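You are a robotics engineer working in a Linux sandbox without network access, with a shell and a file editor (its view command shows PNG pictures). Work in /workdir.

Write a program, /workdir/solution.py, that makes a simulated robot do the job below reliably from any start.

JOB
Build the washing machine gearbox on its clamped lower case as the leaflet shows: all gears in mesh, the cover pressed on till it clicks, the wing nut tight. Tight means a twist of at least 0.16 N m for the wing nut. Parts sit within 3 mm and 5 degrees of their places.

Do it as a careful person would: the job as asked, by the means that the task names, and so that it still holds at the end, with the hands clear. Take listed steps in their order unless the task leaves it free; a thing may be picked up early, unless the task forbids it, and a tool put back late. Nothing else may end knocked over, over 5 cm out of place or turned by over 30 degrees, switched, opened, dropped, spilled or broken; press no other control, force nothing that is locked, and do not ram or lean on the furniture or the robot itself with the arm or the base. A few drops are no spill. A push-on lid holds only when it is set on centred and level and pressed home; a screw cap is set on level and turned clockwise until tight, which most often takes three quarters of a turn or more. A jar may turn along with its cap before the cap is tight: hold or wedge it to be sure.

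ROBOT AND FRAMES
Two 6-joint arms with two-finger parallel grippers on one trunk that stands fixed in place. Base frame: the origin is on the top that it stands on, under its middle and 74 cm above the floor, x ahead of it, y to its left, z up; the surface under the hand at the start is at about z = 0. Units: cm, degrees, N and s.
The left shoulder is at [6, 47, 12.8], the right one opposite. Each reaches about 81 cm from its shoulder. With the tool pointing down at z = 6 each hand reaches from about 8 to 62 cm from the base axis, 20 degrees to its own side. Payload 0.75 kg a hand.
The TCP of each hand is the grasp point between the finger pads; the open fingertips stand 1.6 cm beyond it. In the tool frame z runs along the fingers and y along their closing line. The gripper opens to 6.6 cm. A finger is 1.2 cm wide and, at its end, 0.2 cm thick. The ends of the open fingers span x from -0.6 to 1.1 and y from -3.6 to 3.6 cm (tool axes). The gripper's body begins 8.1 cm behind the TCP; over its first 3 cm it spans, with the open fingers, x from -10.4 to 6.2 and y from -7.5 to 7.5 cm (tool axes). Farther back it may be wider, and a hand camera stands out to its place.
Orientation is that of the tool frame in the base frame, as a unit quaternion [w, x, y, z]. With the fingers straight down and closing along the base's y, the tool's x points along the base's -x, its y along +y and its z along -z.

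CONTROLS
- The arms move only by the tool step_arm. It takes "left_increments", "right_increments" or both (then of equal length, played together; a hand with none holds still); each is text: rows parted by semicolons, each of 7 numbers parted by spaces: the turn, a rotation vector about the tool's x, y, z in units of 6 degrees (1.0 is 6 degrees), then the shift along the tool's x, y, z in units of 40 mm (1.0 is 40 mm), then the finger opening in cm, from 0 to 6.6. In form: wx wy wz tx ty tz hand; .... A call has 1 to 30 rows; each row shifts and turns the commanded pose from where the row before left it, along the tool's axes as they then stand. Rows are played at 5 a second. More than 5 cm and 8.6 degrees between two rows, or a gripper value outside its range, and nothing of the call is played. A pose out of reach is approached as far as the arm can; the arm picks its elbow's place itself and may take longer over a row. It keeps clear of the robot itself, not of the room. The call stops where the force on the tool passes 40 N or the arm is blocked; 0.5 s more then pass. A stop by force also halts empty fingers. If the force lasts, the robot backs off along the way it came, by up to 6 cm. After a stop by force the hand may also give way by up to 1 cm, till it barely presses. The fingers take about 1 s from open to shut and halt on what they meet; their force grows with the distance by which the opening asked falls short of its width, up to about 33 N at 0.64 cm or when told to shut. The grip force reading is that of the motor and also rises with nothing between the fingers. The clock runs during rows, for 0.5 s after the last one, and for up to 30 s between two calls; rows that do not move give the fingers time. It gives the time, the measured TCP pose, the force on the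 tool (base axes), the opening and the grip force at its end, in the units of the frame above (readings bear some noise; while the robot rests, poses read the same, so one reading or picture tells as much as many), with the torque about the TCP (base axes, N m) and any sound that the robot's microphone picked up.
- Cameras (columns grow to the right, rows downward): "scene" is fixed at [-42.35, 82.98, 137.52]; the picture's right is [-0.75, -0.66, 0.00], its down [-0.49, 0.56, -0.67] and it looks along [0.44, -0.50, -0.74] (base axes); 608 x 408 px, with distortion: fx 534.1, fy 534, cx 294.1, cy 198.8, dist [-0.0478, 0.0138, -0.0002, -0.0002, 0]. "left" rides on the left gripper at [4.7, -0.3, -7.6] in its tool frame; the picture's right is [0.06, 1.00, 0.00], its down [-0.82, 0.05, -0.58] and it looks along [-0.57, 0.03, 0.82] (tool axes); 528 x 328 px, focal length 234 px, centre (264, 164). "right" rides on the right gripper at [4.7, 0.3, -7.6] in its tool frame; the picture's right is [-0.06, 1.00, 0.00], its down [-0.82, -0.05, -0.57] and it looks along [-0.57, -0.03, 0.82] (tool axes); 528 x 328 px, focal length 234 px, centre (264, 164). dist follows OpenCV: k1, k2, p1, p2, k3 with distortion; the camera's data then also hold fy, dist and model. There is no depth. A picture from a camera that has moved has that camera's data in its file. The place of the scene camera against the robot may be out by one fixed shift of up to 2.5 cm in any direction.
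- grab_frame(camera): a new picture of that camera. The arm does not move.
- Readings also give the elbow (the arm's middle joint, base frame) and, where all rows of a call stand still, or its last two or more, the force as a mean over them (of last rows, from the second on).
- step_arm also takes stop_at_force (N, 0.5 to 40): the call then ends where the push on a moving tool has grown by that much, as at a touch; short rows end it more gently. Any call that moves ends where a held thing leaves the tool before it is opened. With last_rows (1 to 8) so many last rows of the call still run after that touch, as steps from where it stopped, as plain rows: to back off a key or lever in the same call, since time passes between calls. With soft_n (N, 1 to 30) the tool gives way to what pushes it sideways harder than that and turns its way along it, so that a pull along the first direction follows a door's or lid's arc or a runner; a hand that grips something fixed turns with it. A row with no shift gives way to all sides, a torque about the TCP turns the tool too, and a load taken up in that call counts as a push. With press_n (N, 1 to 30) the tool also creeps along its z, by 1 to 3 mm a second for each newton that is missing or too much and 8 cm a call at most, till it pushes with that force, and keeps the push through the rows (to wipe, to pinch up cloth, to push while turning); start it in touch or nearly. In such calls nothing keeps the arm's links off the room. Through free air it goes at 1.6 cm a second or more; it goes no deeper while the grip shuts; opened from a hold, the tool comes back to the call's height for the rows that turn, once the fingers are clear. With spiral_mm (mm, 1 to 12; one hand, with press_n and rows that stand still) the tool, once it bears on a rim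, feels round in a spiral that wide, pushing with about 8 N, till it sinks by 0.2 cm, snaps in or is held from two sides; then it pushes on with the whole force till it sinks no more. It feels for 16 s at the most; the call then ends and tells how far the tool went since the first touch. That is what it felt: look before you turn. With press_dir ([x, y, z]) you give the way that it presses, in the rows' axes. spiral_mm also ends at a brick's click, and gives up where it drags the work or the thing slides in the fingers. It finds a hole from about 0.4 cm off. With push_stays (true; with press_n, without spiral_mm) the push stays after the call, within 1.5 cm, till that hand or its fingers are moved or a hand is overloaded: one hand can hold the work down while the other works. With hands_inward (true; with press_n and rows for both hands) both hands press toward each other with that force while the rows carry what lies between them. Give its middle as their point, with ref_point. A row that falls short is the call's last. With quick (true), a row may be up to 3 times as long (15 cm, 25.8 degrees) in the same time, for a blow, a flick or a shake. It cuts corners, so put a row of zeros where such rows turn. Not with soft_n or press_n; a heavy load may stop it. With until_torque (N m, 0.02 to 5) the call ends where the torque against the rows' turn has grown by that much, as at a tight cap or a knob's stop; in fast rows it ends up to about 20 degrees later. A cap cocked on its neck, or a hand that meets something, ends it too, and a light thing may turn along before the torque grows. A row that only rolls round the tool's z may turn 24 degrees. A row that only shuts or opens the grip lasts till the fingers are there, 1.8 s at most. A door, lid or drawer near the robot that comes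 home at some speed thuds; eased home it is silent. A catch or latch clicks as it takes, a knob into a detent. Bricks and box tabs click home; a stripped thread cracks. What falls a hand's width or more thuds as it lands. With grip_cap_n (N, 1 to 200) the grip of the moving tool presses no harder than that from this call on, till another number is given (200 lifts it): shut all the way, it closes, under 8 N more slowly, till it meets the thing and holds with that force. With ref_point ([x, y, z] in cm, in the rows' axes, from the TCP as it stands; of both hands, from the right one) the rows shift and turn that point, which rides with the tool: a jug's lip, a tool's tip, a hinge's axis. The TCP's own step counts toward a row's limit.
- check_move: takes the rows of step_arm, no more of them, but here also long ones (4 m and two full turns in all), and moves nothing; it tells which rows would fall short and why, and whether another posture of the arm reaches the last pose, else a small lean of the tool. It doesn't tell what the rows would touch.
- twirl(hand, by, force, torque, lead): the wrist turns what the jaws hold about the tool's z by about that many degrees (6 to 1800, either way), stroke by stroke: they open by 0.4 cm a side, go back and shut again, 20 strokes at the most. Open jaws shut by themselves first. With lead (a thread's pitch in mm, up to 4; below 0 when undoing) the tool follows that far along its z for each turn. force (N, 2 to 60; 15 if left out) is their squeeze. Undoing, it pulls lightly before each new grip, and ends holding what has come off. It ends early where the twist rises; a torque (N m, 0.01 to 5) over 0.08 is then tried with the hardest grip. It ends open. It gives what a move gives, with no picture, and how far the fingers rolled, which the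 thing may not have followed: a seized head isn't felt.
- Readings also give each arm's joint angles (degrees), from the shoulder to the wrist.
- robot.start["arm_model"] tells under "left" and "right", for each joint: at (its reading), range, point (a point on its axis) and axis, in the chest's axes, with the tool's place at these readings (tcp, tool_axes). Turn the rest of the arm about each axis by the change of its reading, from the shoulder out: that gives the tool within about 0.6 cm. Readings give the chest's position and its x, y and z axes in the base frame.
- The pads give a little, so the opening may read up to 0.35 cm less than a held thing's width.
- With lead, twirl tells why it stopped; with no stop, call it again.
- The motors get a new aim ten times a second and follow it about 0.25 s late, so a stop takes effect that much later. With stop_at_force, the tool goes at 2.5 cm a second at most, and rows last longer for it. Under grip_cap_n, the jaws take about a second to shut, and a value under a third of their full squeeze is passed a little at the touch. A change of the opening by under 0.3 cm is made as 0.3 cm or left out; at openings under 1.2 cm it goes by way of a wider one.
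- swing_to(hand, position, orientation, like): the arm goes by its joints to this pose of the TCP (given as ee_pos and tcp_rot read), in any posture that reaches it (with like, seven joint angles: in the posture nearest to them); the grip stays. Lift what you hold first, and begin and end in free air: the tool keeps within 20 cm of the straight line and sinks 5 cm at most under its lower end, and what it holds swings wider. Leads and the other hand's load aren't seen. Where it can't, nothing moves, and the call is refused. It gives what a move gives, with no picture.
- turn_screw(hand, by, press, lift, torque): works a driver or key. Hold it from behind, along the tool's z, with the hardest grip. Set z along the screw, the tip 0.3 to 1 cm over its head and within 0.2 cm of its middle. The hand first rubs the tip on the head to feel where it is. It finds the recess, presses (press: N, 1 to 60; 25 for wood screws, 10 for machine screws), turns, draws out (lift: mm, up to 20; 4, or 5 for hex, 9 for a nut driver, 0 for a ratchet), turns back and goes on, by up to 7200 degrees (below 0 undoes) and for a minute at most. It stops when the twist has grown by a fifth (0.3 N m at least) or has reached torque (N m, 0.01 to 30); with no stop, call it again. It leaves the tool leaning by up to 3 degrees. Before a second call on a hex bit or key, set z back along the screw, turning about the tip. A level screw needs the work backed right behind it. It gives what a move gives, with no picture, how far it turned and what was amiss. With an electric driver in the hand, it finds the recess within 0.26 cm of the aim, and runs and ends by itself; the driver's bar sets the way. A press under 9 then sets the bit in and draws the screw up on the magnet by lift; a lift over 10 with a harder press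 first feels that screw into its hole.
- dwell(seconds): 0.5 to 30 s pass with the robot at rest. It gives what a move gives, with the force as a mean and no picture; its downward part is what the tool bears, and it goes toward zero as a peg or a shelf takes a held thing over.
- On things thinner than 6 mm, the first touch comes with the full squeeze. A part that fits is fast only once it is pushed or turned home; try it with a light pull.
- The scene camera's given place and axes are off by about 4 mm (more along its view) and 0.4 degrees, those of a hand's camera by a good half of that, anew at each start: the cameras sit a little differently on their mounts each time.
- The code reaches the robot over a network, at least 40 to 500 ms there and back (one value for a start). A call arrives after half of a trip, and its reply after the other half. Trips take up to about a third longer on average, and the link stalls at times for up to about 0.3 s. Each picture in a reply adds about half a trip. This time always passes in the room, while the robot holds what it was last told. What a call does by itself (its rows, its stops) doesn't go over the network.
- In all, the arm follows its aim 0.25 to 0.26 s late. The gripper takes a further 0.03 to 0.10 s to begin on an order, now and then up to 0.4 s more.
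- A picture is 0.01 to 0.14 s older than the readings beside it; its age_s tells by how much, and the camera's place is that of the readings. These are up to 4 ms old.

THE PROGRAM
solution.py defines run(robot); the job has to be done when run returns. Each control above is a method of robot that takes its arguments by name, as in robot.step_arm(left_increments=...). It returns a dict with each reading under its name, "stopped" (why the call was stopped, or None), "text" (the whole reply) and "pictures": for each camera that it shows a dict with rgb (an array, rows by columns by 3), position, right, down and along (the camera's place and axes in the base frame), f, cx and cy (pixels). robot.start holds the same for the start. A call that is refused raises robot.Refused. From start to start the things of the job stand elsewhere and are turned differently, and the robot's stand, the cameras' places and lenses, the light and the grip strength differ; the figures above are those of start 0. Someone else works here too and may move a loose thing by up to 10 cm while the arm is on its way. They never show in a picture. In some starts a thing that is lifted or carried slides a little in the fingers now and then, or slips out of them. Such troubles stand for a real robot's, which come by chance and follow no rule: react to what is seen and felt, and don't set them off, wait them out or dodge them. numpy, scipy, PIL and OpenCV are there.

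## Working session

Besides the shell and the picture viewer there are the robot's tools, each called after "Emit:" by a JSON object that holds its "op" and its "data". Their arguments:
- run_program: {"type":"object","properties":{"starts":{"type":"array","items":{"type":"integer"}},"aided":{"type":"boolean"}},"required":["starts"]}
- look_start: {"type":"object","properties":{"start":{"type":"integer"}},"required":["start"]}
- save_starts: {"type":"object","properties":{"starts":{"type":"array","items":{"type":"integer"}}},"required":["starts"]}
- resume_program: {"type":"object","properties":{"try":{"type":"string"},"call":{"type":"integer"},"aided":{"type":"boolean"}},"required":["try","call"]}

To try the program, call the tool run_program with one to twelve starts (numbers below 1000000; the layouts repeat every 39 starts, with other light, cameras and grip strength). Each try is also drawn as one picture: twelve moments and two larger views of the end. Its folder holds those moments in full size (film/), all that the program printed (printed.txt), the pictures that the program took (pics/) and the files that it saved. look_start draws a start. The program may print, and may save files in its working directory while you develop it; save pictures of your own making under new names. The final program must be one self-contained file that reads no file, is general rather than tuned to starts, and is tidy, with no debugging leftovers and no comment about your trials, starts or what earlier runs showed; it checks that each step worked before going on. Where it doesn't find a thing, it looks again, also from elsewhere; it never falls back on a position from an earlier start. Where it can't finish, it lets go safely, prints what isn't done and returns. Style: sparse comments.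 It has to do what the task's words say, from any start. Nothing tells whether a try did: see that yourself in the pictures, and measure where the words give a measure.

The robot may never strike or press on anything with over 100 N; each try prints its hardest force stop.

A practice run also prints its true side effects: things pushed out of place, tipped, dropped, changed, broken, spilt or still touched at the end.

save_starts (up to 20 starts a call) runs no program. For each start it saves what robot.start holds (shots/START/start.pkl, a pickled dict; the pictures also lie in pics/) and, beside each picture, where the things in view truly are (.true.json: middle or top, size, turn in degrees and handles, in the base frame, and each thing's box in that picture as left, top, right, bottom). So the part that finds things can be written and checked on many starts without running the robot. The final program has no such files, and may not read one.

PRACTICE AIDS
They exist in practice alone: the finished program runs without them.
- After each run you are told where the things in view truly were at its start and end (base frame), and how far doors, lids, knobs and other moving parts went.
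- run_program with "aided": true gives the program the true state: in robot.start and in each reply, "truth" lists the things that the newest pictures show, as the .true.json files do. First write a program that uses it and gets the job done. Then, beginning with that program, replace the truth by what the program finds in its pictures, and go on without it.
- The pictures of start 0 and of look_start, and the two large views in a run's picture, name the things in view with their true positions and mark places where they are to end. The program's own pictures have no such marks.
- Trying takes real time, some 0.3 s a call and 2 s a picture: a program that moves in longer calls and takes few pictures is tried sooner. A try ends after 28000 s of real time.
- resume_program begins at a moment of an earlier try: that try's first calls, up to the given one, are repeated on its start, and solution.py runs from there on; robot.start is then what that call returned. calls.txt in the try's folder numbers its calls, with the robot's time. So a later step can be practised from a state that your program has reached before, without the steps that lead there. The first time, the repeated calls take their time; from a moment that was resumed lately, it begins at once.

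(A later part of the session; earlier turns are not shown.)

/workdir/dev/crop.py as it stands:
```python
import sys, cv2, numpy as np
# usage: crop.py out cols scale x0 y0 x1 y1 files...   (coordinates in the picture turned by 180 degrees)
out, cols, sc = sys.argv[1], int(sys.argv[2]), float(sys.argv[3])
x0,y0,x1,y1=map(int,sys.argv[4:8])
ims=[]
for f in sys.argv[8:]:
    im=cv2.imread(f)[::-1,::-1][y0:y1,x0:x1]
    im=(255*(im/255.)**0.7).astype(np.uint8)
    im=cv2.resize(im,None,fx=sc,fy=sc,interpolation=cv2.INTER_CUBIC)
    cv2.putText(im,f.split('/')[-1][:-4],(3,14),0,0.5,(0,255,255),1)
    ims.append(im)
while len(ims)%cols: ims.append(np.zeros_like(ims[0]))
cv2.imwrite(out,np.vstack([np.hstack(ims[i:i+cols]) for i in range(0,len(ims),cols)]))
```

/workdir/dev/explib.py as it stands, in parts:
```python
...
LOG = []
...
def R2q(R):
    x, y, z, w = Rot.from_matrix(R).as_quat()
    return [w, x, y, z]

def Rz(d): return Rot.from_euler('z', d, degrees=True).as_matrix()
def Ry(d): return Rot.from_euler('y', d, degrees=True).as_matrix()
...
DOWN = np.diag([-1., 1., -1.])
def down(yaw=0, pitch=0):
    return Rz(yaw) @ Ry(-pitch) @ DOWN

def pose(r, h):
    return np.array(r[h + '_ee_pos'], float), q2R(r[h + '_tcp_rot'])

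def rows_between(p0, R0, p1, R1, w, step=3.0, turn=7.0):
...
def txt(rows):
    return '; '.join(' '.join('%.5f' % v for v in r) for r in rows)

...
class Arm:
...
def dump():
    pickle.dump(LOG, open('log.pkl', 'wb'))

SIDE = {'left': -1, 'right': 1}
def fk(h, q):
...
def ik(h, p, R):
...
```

View /workdir/tmp/a.png

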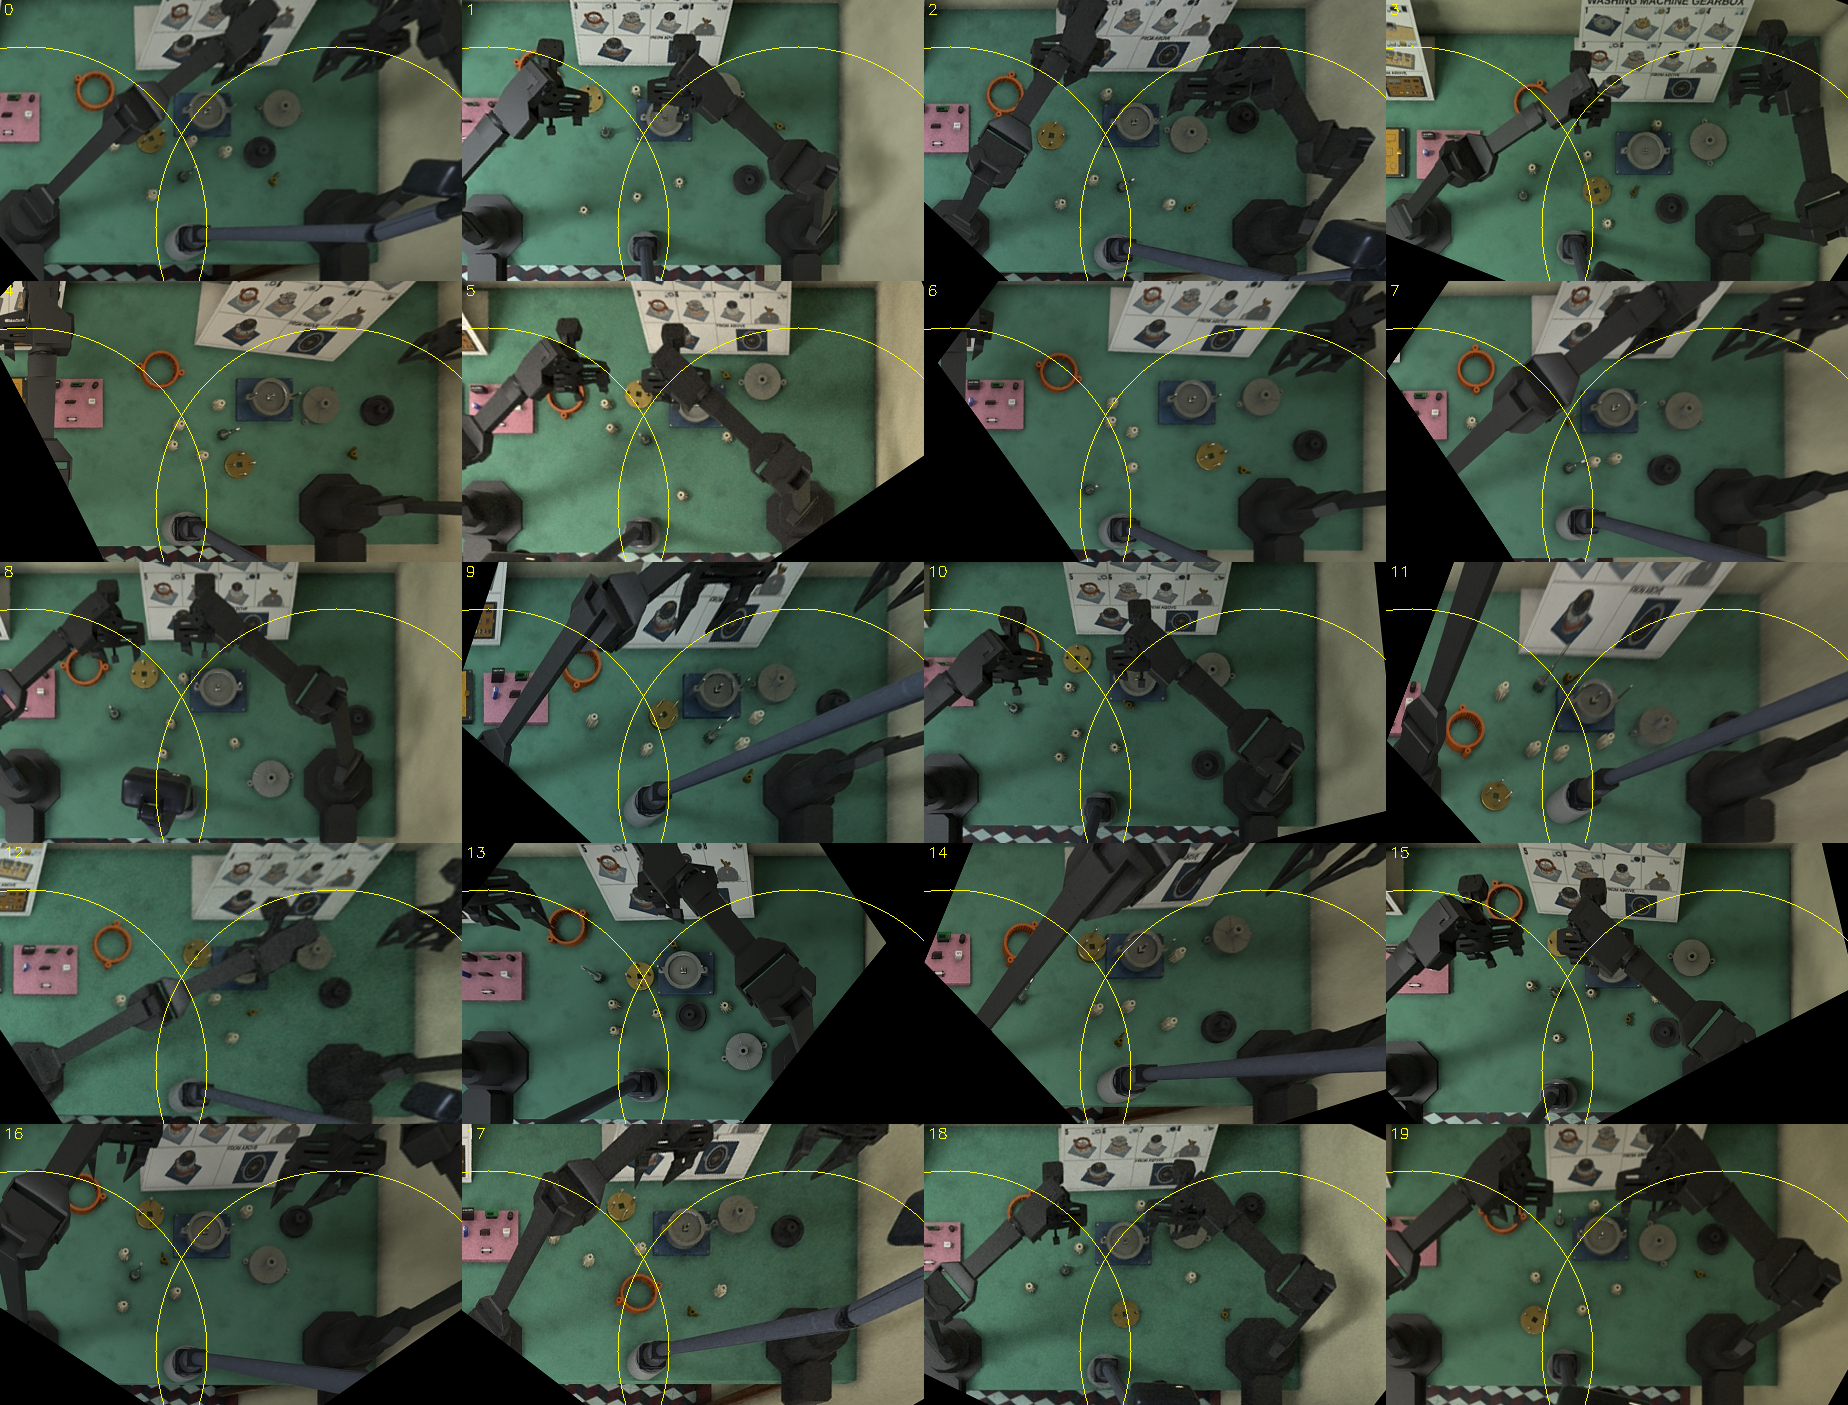

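View /workdir/tmp/b.png

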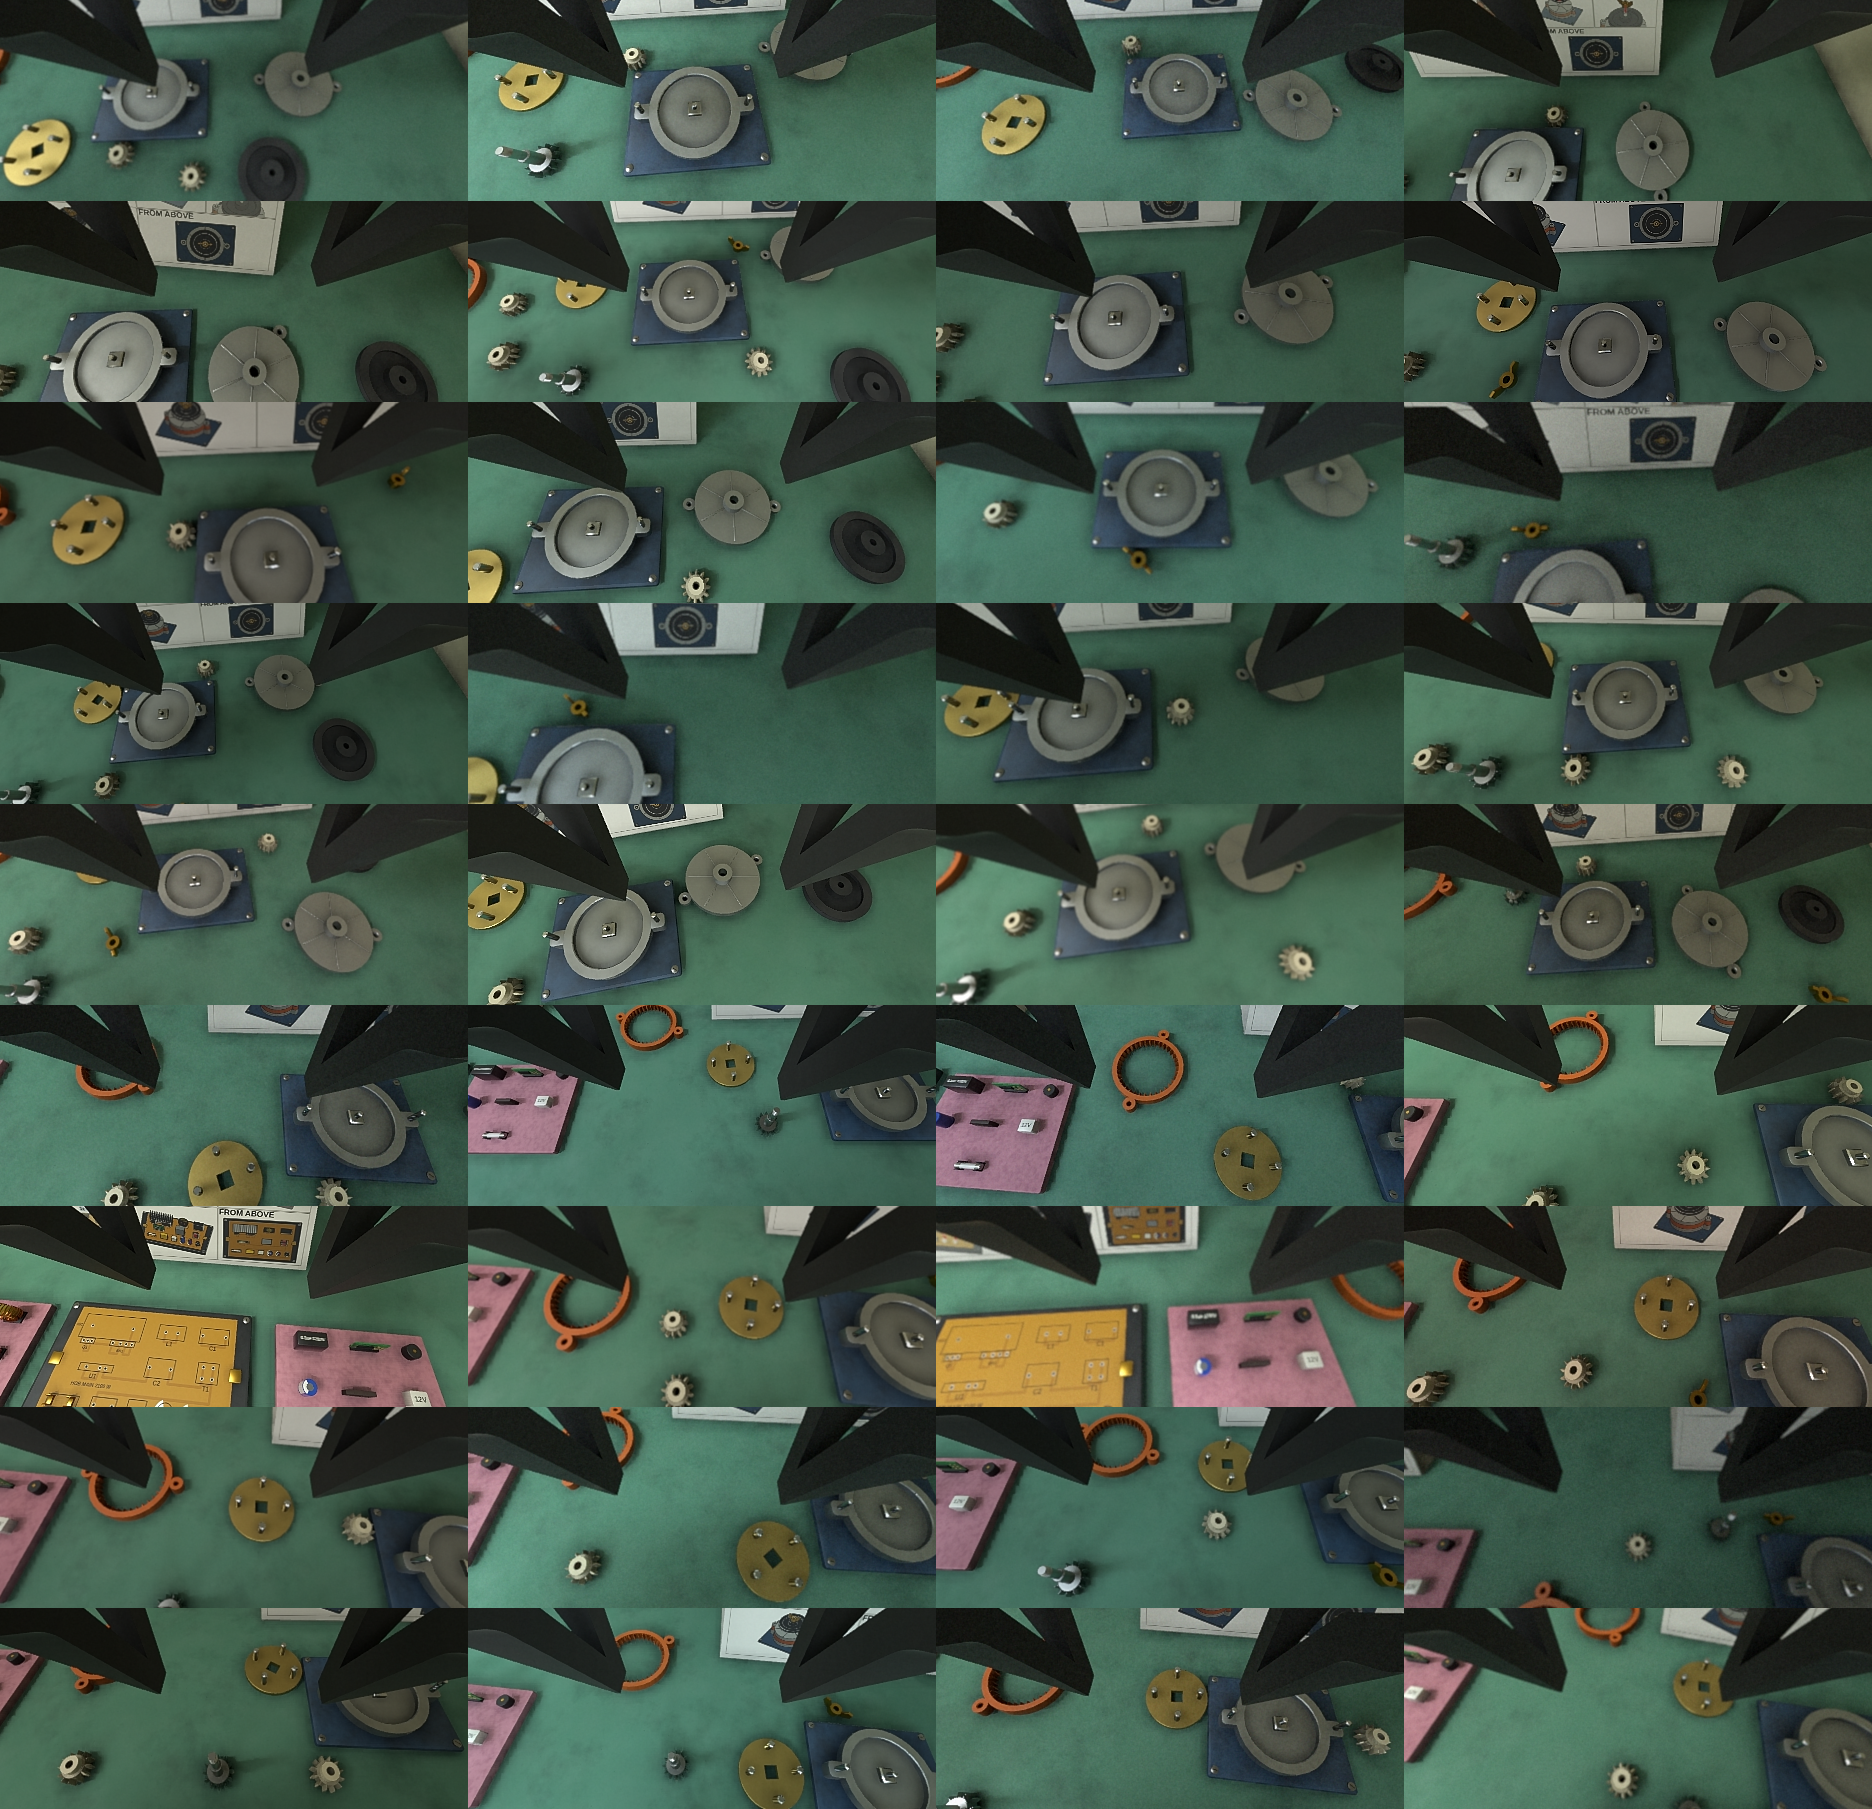

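```bash
cd /workdir && cat >> dev/explib.py <<'E'

class Arm2:
    def __init__(s, robot, h):
        s.robot, s.h = robot, h
        s.r = robot.start
        s.sh = np.array([6, -47. * SIDE[h], 0])
        s.w = 6.6
        p, R = pose(s.r, h)
        s.r = robot.swing_to(hand=h, position=list(map(float, p)), orientation=list(map(float, R2q(R))))
        s.p, s.R = p, R
        s.goal = p, R
    def coords(s, p, R):
        d = p - s.sh
        az = np.degrees(np.arctan2(d[1], d[0]))
        e = Rot.from_matrix(Rz(-az) @ R @ DOWN.T).as_euler('YXZ', degrees=True)
        return np.r_[az, np.hypot(d[0], d[1]), d[2], e]
    def uncoords(s, c):
        return s.sh + Rz(c[0]) @ [c[1], 0, c[2]], Rz(c[0]) @ Rot.from_euler('YXZ', c[3:], degrees=True).as_matrix() @ DOWN
    def az(s, p):
        return np.degrees(np.arctan2(p[1] - s.sh[1], p[0] - s.sh[0]))
    def play(s, poses, w=None, tag='', **k):
        s.w = s.w if w is None else w
        rows = []
        p, R = s.p, s.R
        for p1, R1 in poses:
            rows += rows_between(p, R, p1, R1, s.w, 4.8, 8.3)
            p, R = p1, R1
        prev = poses[-2] if len(poses) > 1 else (s.p, s.R)
        q0 = s.r[s.h + '_joint angles']
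        for i in range(0, len(rows), 30):
            s.r = s.robot.step_arm(**{s.h + '_increments': txt(rows[i:i+30])}, **k)
            if s.r['stopped'] or 'out of reach' in s.r['text']: break
        s.p, s.R = p, R
        LOG.append(dict(tag='mv' + tag, h=s.h, read={k: v for k, v in s.r.items() if k not in ('pictures', 'truth')}, cmd=(p, R), path=poses, q0=q0))
        if s.r['stopped']:
            print('STOP', s.r['stopped'])
            s.goal = s.p, s.R = pose(s.r, s.h)
        elif 'out of reach' in s.r['text']:
            print('SHORT', [l for l in s.r['text'].split('\n') if 'reach' in l])
            s.goal = s.p, s.R = pose(s.r, s.h)
            s.r = s.robot.swing_to(hand=s.h, position=list(map(float, s.p)), orientation=list(map(float, R2q(s.R))))
    def go(s, p1, R1=None, w=None, step=4.0, extra=1, comp=True, **k):
        p1 = np.array(p1, float)
        R1 = s.goal[1] if R1 is None else R1
        with np.errstate(invalid='ignore'):
            w_ = p1 - 19.97 * R1[:, 2] - s.sh - [0, 0, 12.8]
            if np.linalg.norm(w_) > 60.2:
                print('unreachable', p1); return False
        a, b = s.coords(*s.goal), s.coords(p1, R1)
        n = int(np.ceil(max(1e-6, np.linalg.norm(p1 - s.goal[0]) / step, np.linalg.norm([b[0] + b[5] - a[0] - a[5], b[3] - a[3], b[4] - a[4]]) / 8)))
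        poses = []
        for i in range(1, n + 1):
            c = a + (b - a) * i / n
            q = ik(s.h, *s.uncoords(c))
            if q[4] < 12: print('singular', p1); return False
            if comp: q = q - [0, 1.45 * c[1] / 50, 0.4, 0, 0, 0]
            poses.append(fk(s.h, q))
        s.goal = p1, R1
        s.play(poses + poses[-1:] * extra, w, **k)
        return True
    snap = Arm.snap
E
cat > dev/e5.py <<'E'
def run(robot):
    print('wall', time.time())
    L, R = Arm2(robot, 'left'), Arm2(robot, 'right')
    rng = np.random.default_rng(1)
    T = {t['name']: np.array(t['centre']) for t in robot.start['truth']}
    T['planet gear'] = np.array([t['centre'] for t in robot.start['truth'] if t['name'] == 'planet gear'][0])
    T['case'] = np.array([40.9, -5.5, 2])
    for A, y in ((L, 35), (R, -35)):
        A.go([32, y, 22], down(A.az([32, y]), -15))
        for w in (6.6, 4.5, 2.0, 0.8, 0, 6.6):
            A.go(A.goal[0], w=w, extra=4); A.snap('finger')
    def tour(A, name, dist, views):
        c = T[name]
        az = A.az(c)
        A.go([A.goal[0][0], A.goal[0][1], 13])
        A.go([c[0], c[1], 14], down(az))
        for yaw, pitch, dd in views:
            Rr = Rz(az) @ Ry(-pitch) @ down(yaw)
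            if A.go(c - (dist + dd) * Rr[:, 2] + [0, 0, 1.0], Rr, extra=2):
                A.snap(name)
    V = [(0, 0, 0), (70, 0, 0), (140, 0, 0), (-70, 0, 0), (0, 25, 0), (0, 45, 1), (0, 55, 1)]
    tour(R, 'case', 6, V + [(0, 0, 6), (-45, 0, 3), (-45, 10, 10), (45, 10, 10), (135, 10, 10), (-135, 10, 10), (-135, 0, 0), (-45, 0, 0), (45, 0, 0), (45, 20, 14)])
    tour(R, 'gearbox cover', 4, V)
    tour(R, 'wing nut', 2.5, V[:4] + [(0, 25, 0), (0, 35, 0)])
    tour(R, 'planet gear', 2.5, V[:4] + [(0, 25, 0), (0, 35, 0)])
    R.go([30, -30, 14], down())
    R.go([32, -35, 22], down())
    tour(L, 'planet carrier', 4, V)
    tour(L, 'sun gear shaft', 6, V + [(0, 45, -3), (0, 55, -3)])
    tour(L, 'ring gear', 4, V)
    L.go([40, 35, 12], down())
    for p in ([30, 15, 25], [33, 8, 18], [38, 10, 16], [25, 5, 22]):
        L.go(p, down(L.az(p), 10), extra=2); L.snap('case')
    L.go([32, 35, 22], down())
    dump()
    print('wall', time.time())
E
cat dev/explib.py dev/e5.py > solution.py
```

```text
(no output)
```

Emit:
{"op": "run_program", "data": {"starts": [1], "aided": true}}

```text
start 1: the program ran to its end; ended at 252 s after 145 calls; force stops 0; side effects: none; picture: runs/007_start1/film.png
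truly, at the start (base frame, cm): planet carrier middle [44.9, 16.6, 1.6], turned 95.0 degrees; planet gear middle [19.8, -10.4, 1.2], turned -31.0 degrees; planet gear middle [11.4, 18.1, 1.2], turned 34.0 degrees; planet gear middle [15.4, 2.2, 1.2], turned 160.0 degrees; planet gear middle [47.2, 2.5, 1.2], turned 26.0 degrees; sun gear shaft middle [34.5, 11.7, 4.0], turned 57.0 degrees; ring gear middle [53.7, 32.2, 0.8], turned -108.0 degrees; belt pulley middle [20.5, -31.3, 1.1], turned 173.0 degrees; gearbox cover middle [47.3, -23.4, 1.4], turned -96.0 degrees; wing nut middle [36.7, -40.8, 1.1], turned -121.0 degrees; leaflet middle [64.8, -1.2, 13.3], turned -90.0 degrees; white relay middle [37.7, 46.7, 1.9], turned -90.0 degrees; buzzer middle [42.7, 45.5, 1.8], turned -90.0 degrees; ceramic fuse middle [32.7, 52.5, 2.1], turned -90.0 degrees; control card middle [42.7, 51.0, 2.5], turned -90.0 degrees; rectifier module middle [37.7, 53.0, 2.1], turned -90.0 degrees
truly, at the end (base frame, cm): planet carrier middle [44.9, 16.6, 1.6], turned 95.0 degrees; planet gear middle [19.8, -10.4, 1.2], turned -31.0 degrees; planet gear middle [11.4, 18.1, 1.2], turned 34.0 degrees; planet gear middle [15.4, 2.2, 1.2], turned 160.0 degrees; planet gear middle [47.2, 2.5, 1.2], turned 26.0 degrees; sun gear shaft middle [34.5, 11.7, 4.0], turned 57.0 degrees; ring gear middle [53.7, 32.2, 0.8], turned -108.0 degrees; belt pulley middle [20.5, -31.3, 1.1], turned 173.0 degrees; gearbox cover middle [47.3, -23.4, 1.4], turned -96.0 degrees; wing nut middle [36.7, -40.8, 1.1], turned -121.0 degrees; pink parts block middle [37.7, 52.5, 1.2], turned -90.0 degrees
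wall 1798085311.758467
singular [37.71422132 -9.28824685  7.94974747]
singular [37.2094158  -9.88851703  7.01503505]
singular [ 44.23029693 -25.15411604   5.93553391]
singular [ 43.74388428 -25.43206613   5.26788218]
singular [ 35.29443583 -41.08385986   4.14788011]
singular [ 19.2941     -11.74173479   4.24788011]
singular [42.11423885 18.77704727  6.13553391]
singular [41.67281848 19.12201332  5.46788218]
singular [31.3906519  15.55122765  9.94974747]
singular [30.89795725 16.16147751  9.01503505]
singular [33.16742224 13.35052613  7.12132034]
singular [32.95626739 13.61206179  6.72072931]
singular [50.32326927 33.24770681  5.33553391]
singular [49.78820626 33.41372217  4.66788218]
wall 1798085433.13385
```

```bash
cd /workdir && python3 - <<'E'
import pickle, cv2, numpy as np
L=[e for e in pickle.load(open('runs/007_start1/log.pkl','rb')) if 'pic' in e]
for i,e in enumerate(L):
    print(i,e['tag'],e['h'],e['read'][e['h']+'_width'],end=' | ')
    cv2.imwrite('tmp/e5_%02d.png'%i,e['pic']['rgb'][...,::-1])
E
python3 dev/crop.py tmp/a.png 2 1.8 0 0 528 328 tmp/e5_0[6789].png tmp/e5_10.png tmp/e5_04.png
```

```text
0 finger left 6.6 | 1 finger left 4.5 | 2 finger left 2.0 | 3 finger left 0.8 | 4 finger left 0.0 | 5 finger left 6.6 | 6 finger right 6.6 | 7 finger right 4.5 | 8 finger right 2.0 | 9 finger right 0.8 | 10 finger right 0.0 | 11 finger right 6.6 | 12 case right 6.6 | 13 case right 6.6 | 14 case right 6.6 | 15 case right 6.6 | 16 case right 6.6 | 17 case right 6.6 | 18 case right 6.6 | 19 case right 6.6 | 20 case right 6.6 | 21 case right 6.6 | 22 case right 6.6 | 23 case right 6.6 | 24 case right 6.6 | 25 case right 6.6 | 26 case right 6.6 | 27 gearbox cover right 6.6 | 28 gearbox cover right 6.6 | 29 gearbox cover right 6.6 | 30 gearbox cover right 6.6 | 31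 gearbox cover right 6.6 | 32 wing nut right 6.6 | 33 wing nut right 6.6 | 34 wing nut right 6.6 | 35 wing nut right 6.6 | 36 wing nut right 6.6 | 37 planet gear right 6.6 | 38 planet gear right 6.6 | 39 planet gear right 6.6 | 40 planet gear right 6.6 | 41 planet gear right 6.6 | 42 planet carrier left 6.6 | 43 planet carrier left 6.6 | 44 planet carrier left 6.6 | 45 planet carrier left 6.6 | 46 planet carrier left 6.6 | 47 sun gear shaft left 6.6 | 48 sun gear shaft left 6.6 | 49 sun gear shaft left 6.6 | 50 sun gear shaft left 6.6 | 51 sun gear shaft left 6.6 | 52 ring gear left 6.6 | 53 ring gear left 6.6 | 54 ring gear left 6.6 | 55 ring gear left 6.6 | 56 ring gear left 6.6 | 57 case left 6.6 | 58 case left 6.6 | 59 case left 6.6 | 60 case left 6.6 | 
```

View /workdir/tmp/a.png

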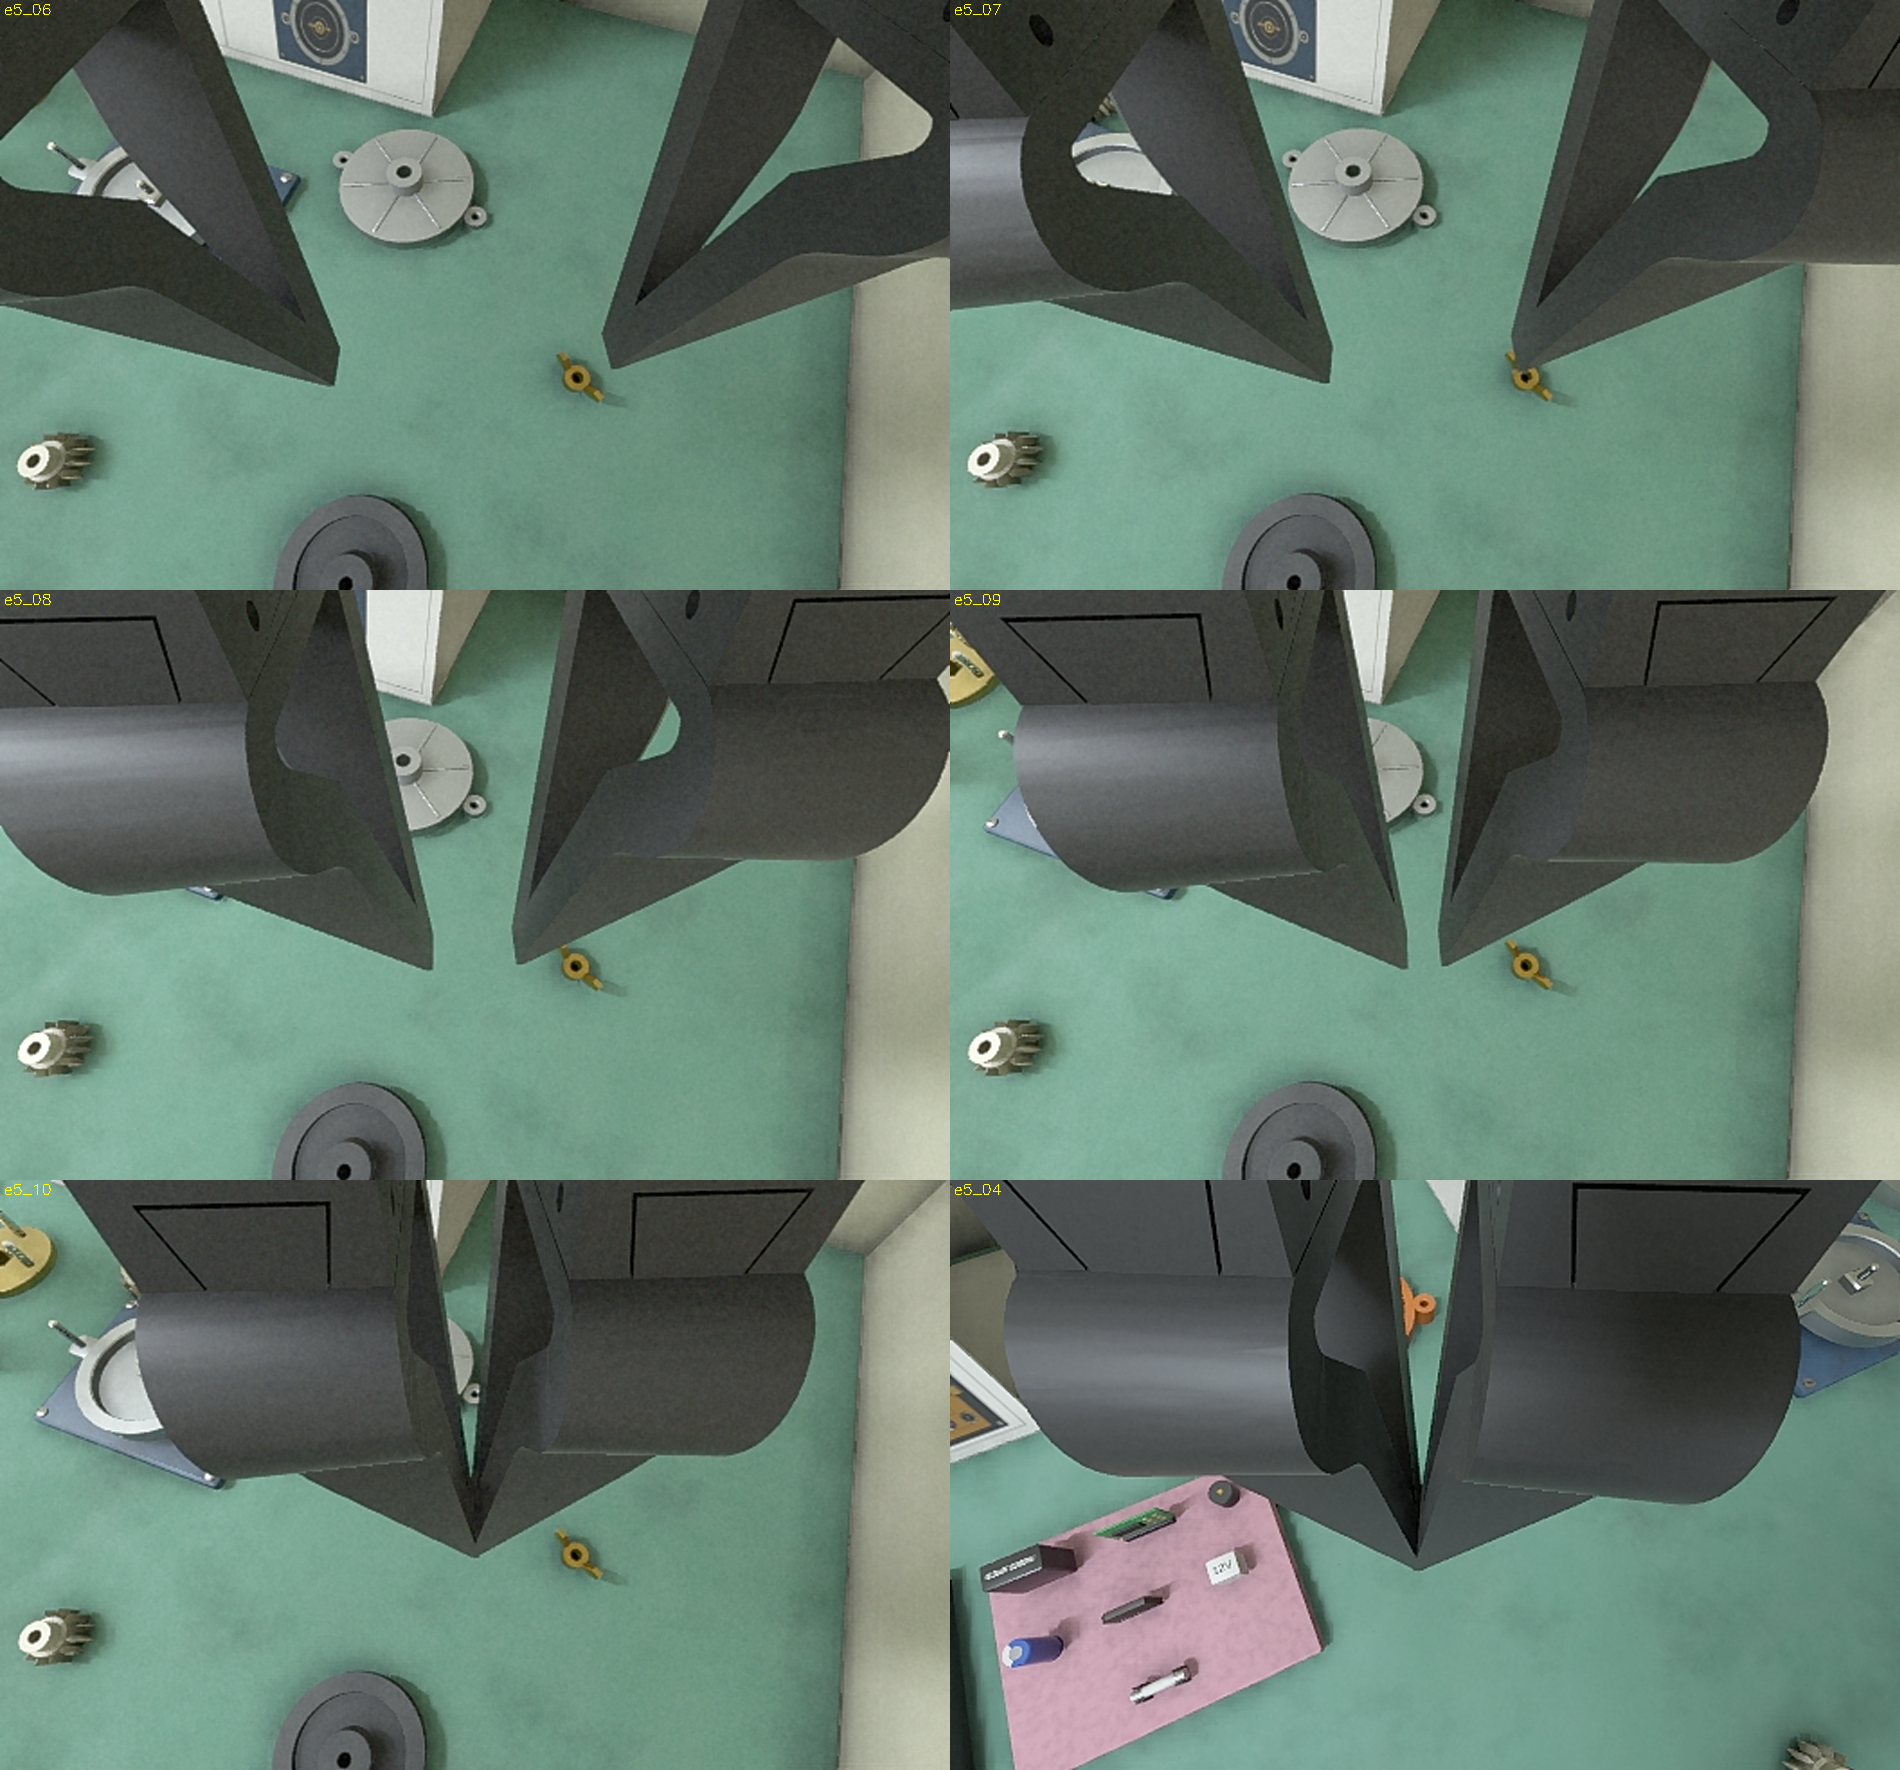

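```bash
cd /workdir && python3 dev/crop.py tmp/a.png 3 4.2 190 185 340 315 tmp/e5_{32,33,34,35,36,37,38,41}.png tmp/e3_34.png && python3 dev/crop.py tmp/b.png 4 3 190 60 340 328 tmp/e5_{47,48,50,51}.png tmp/e3_{41,43,45,46}.png
```

```text
(no output)
```

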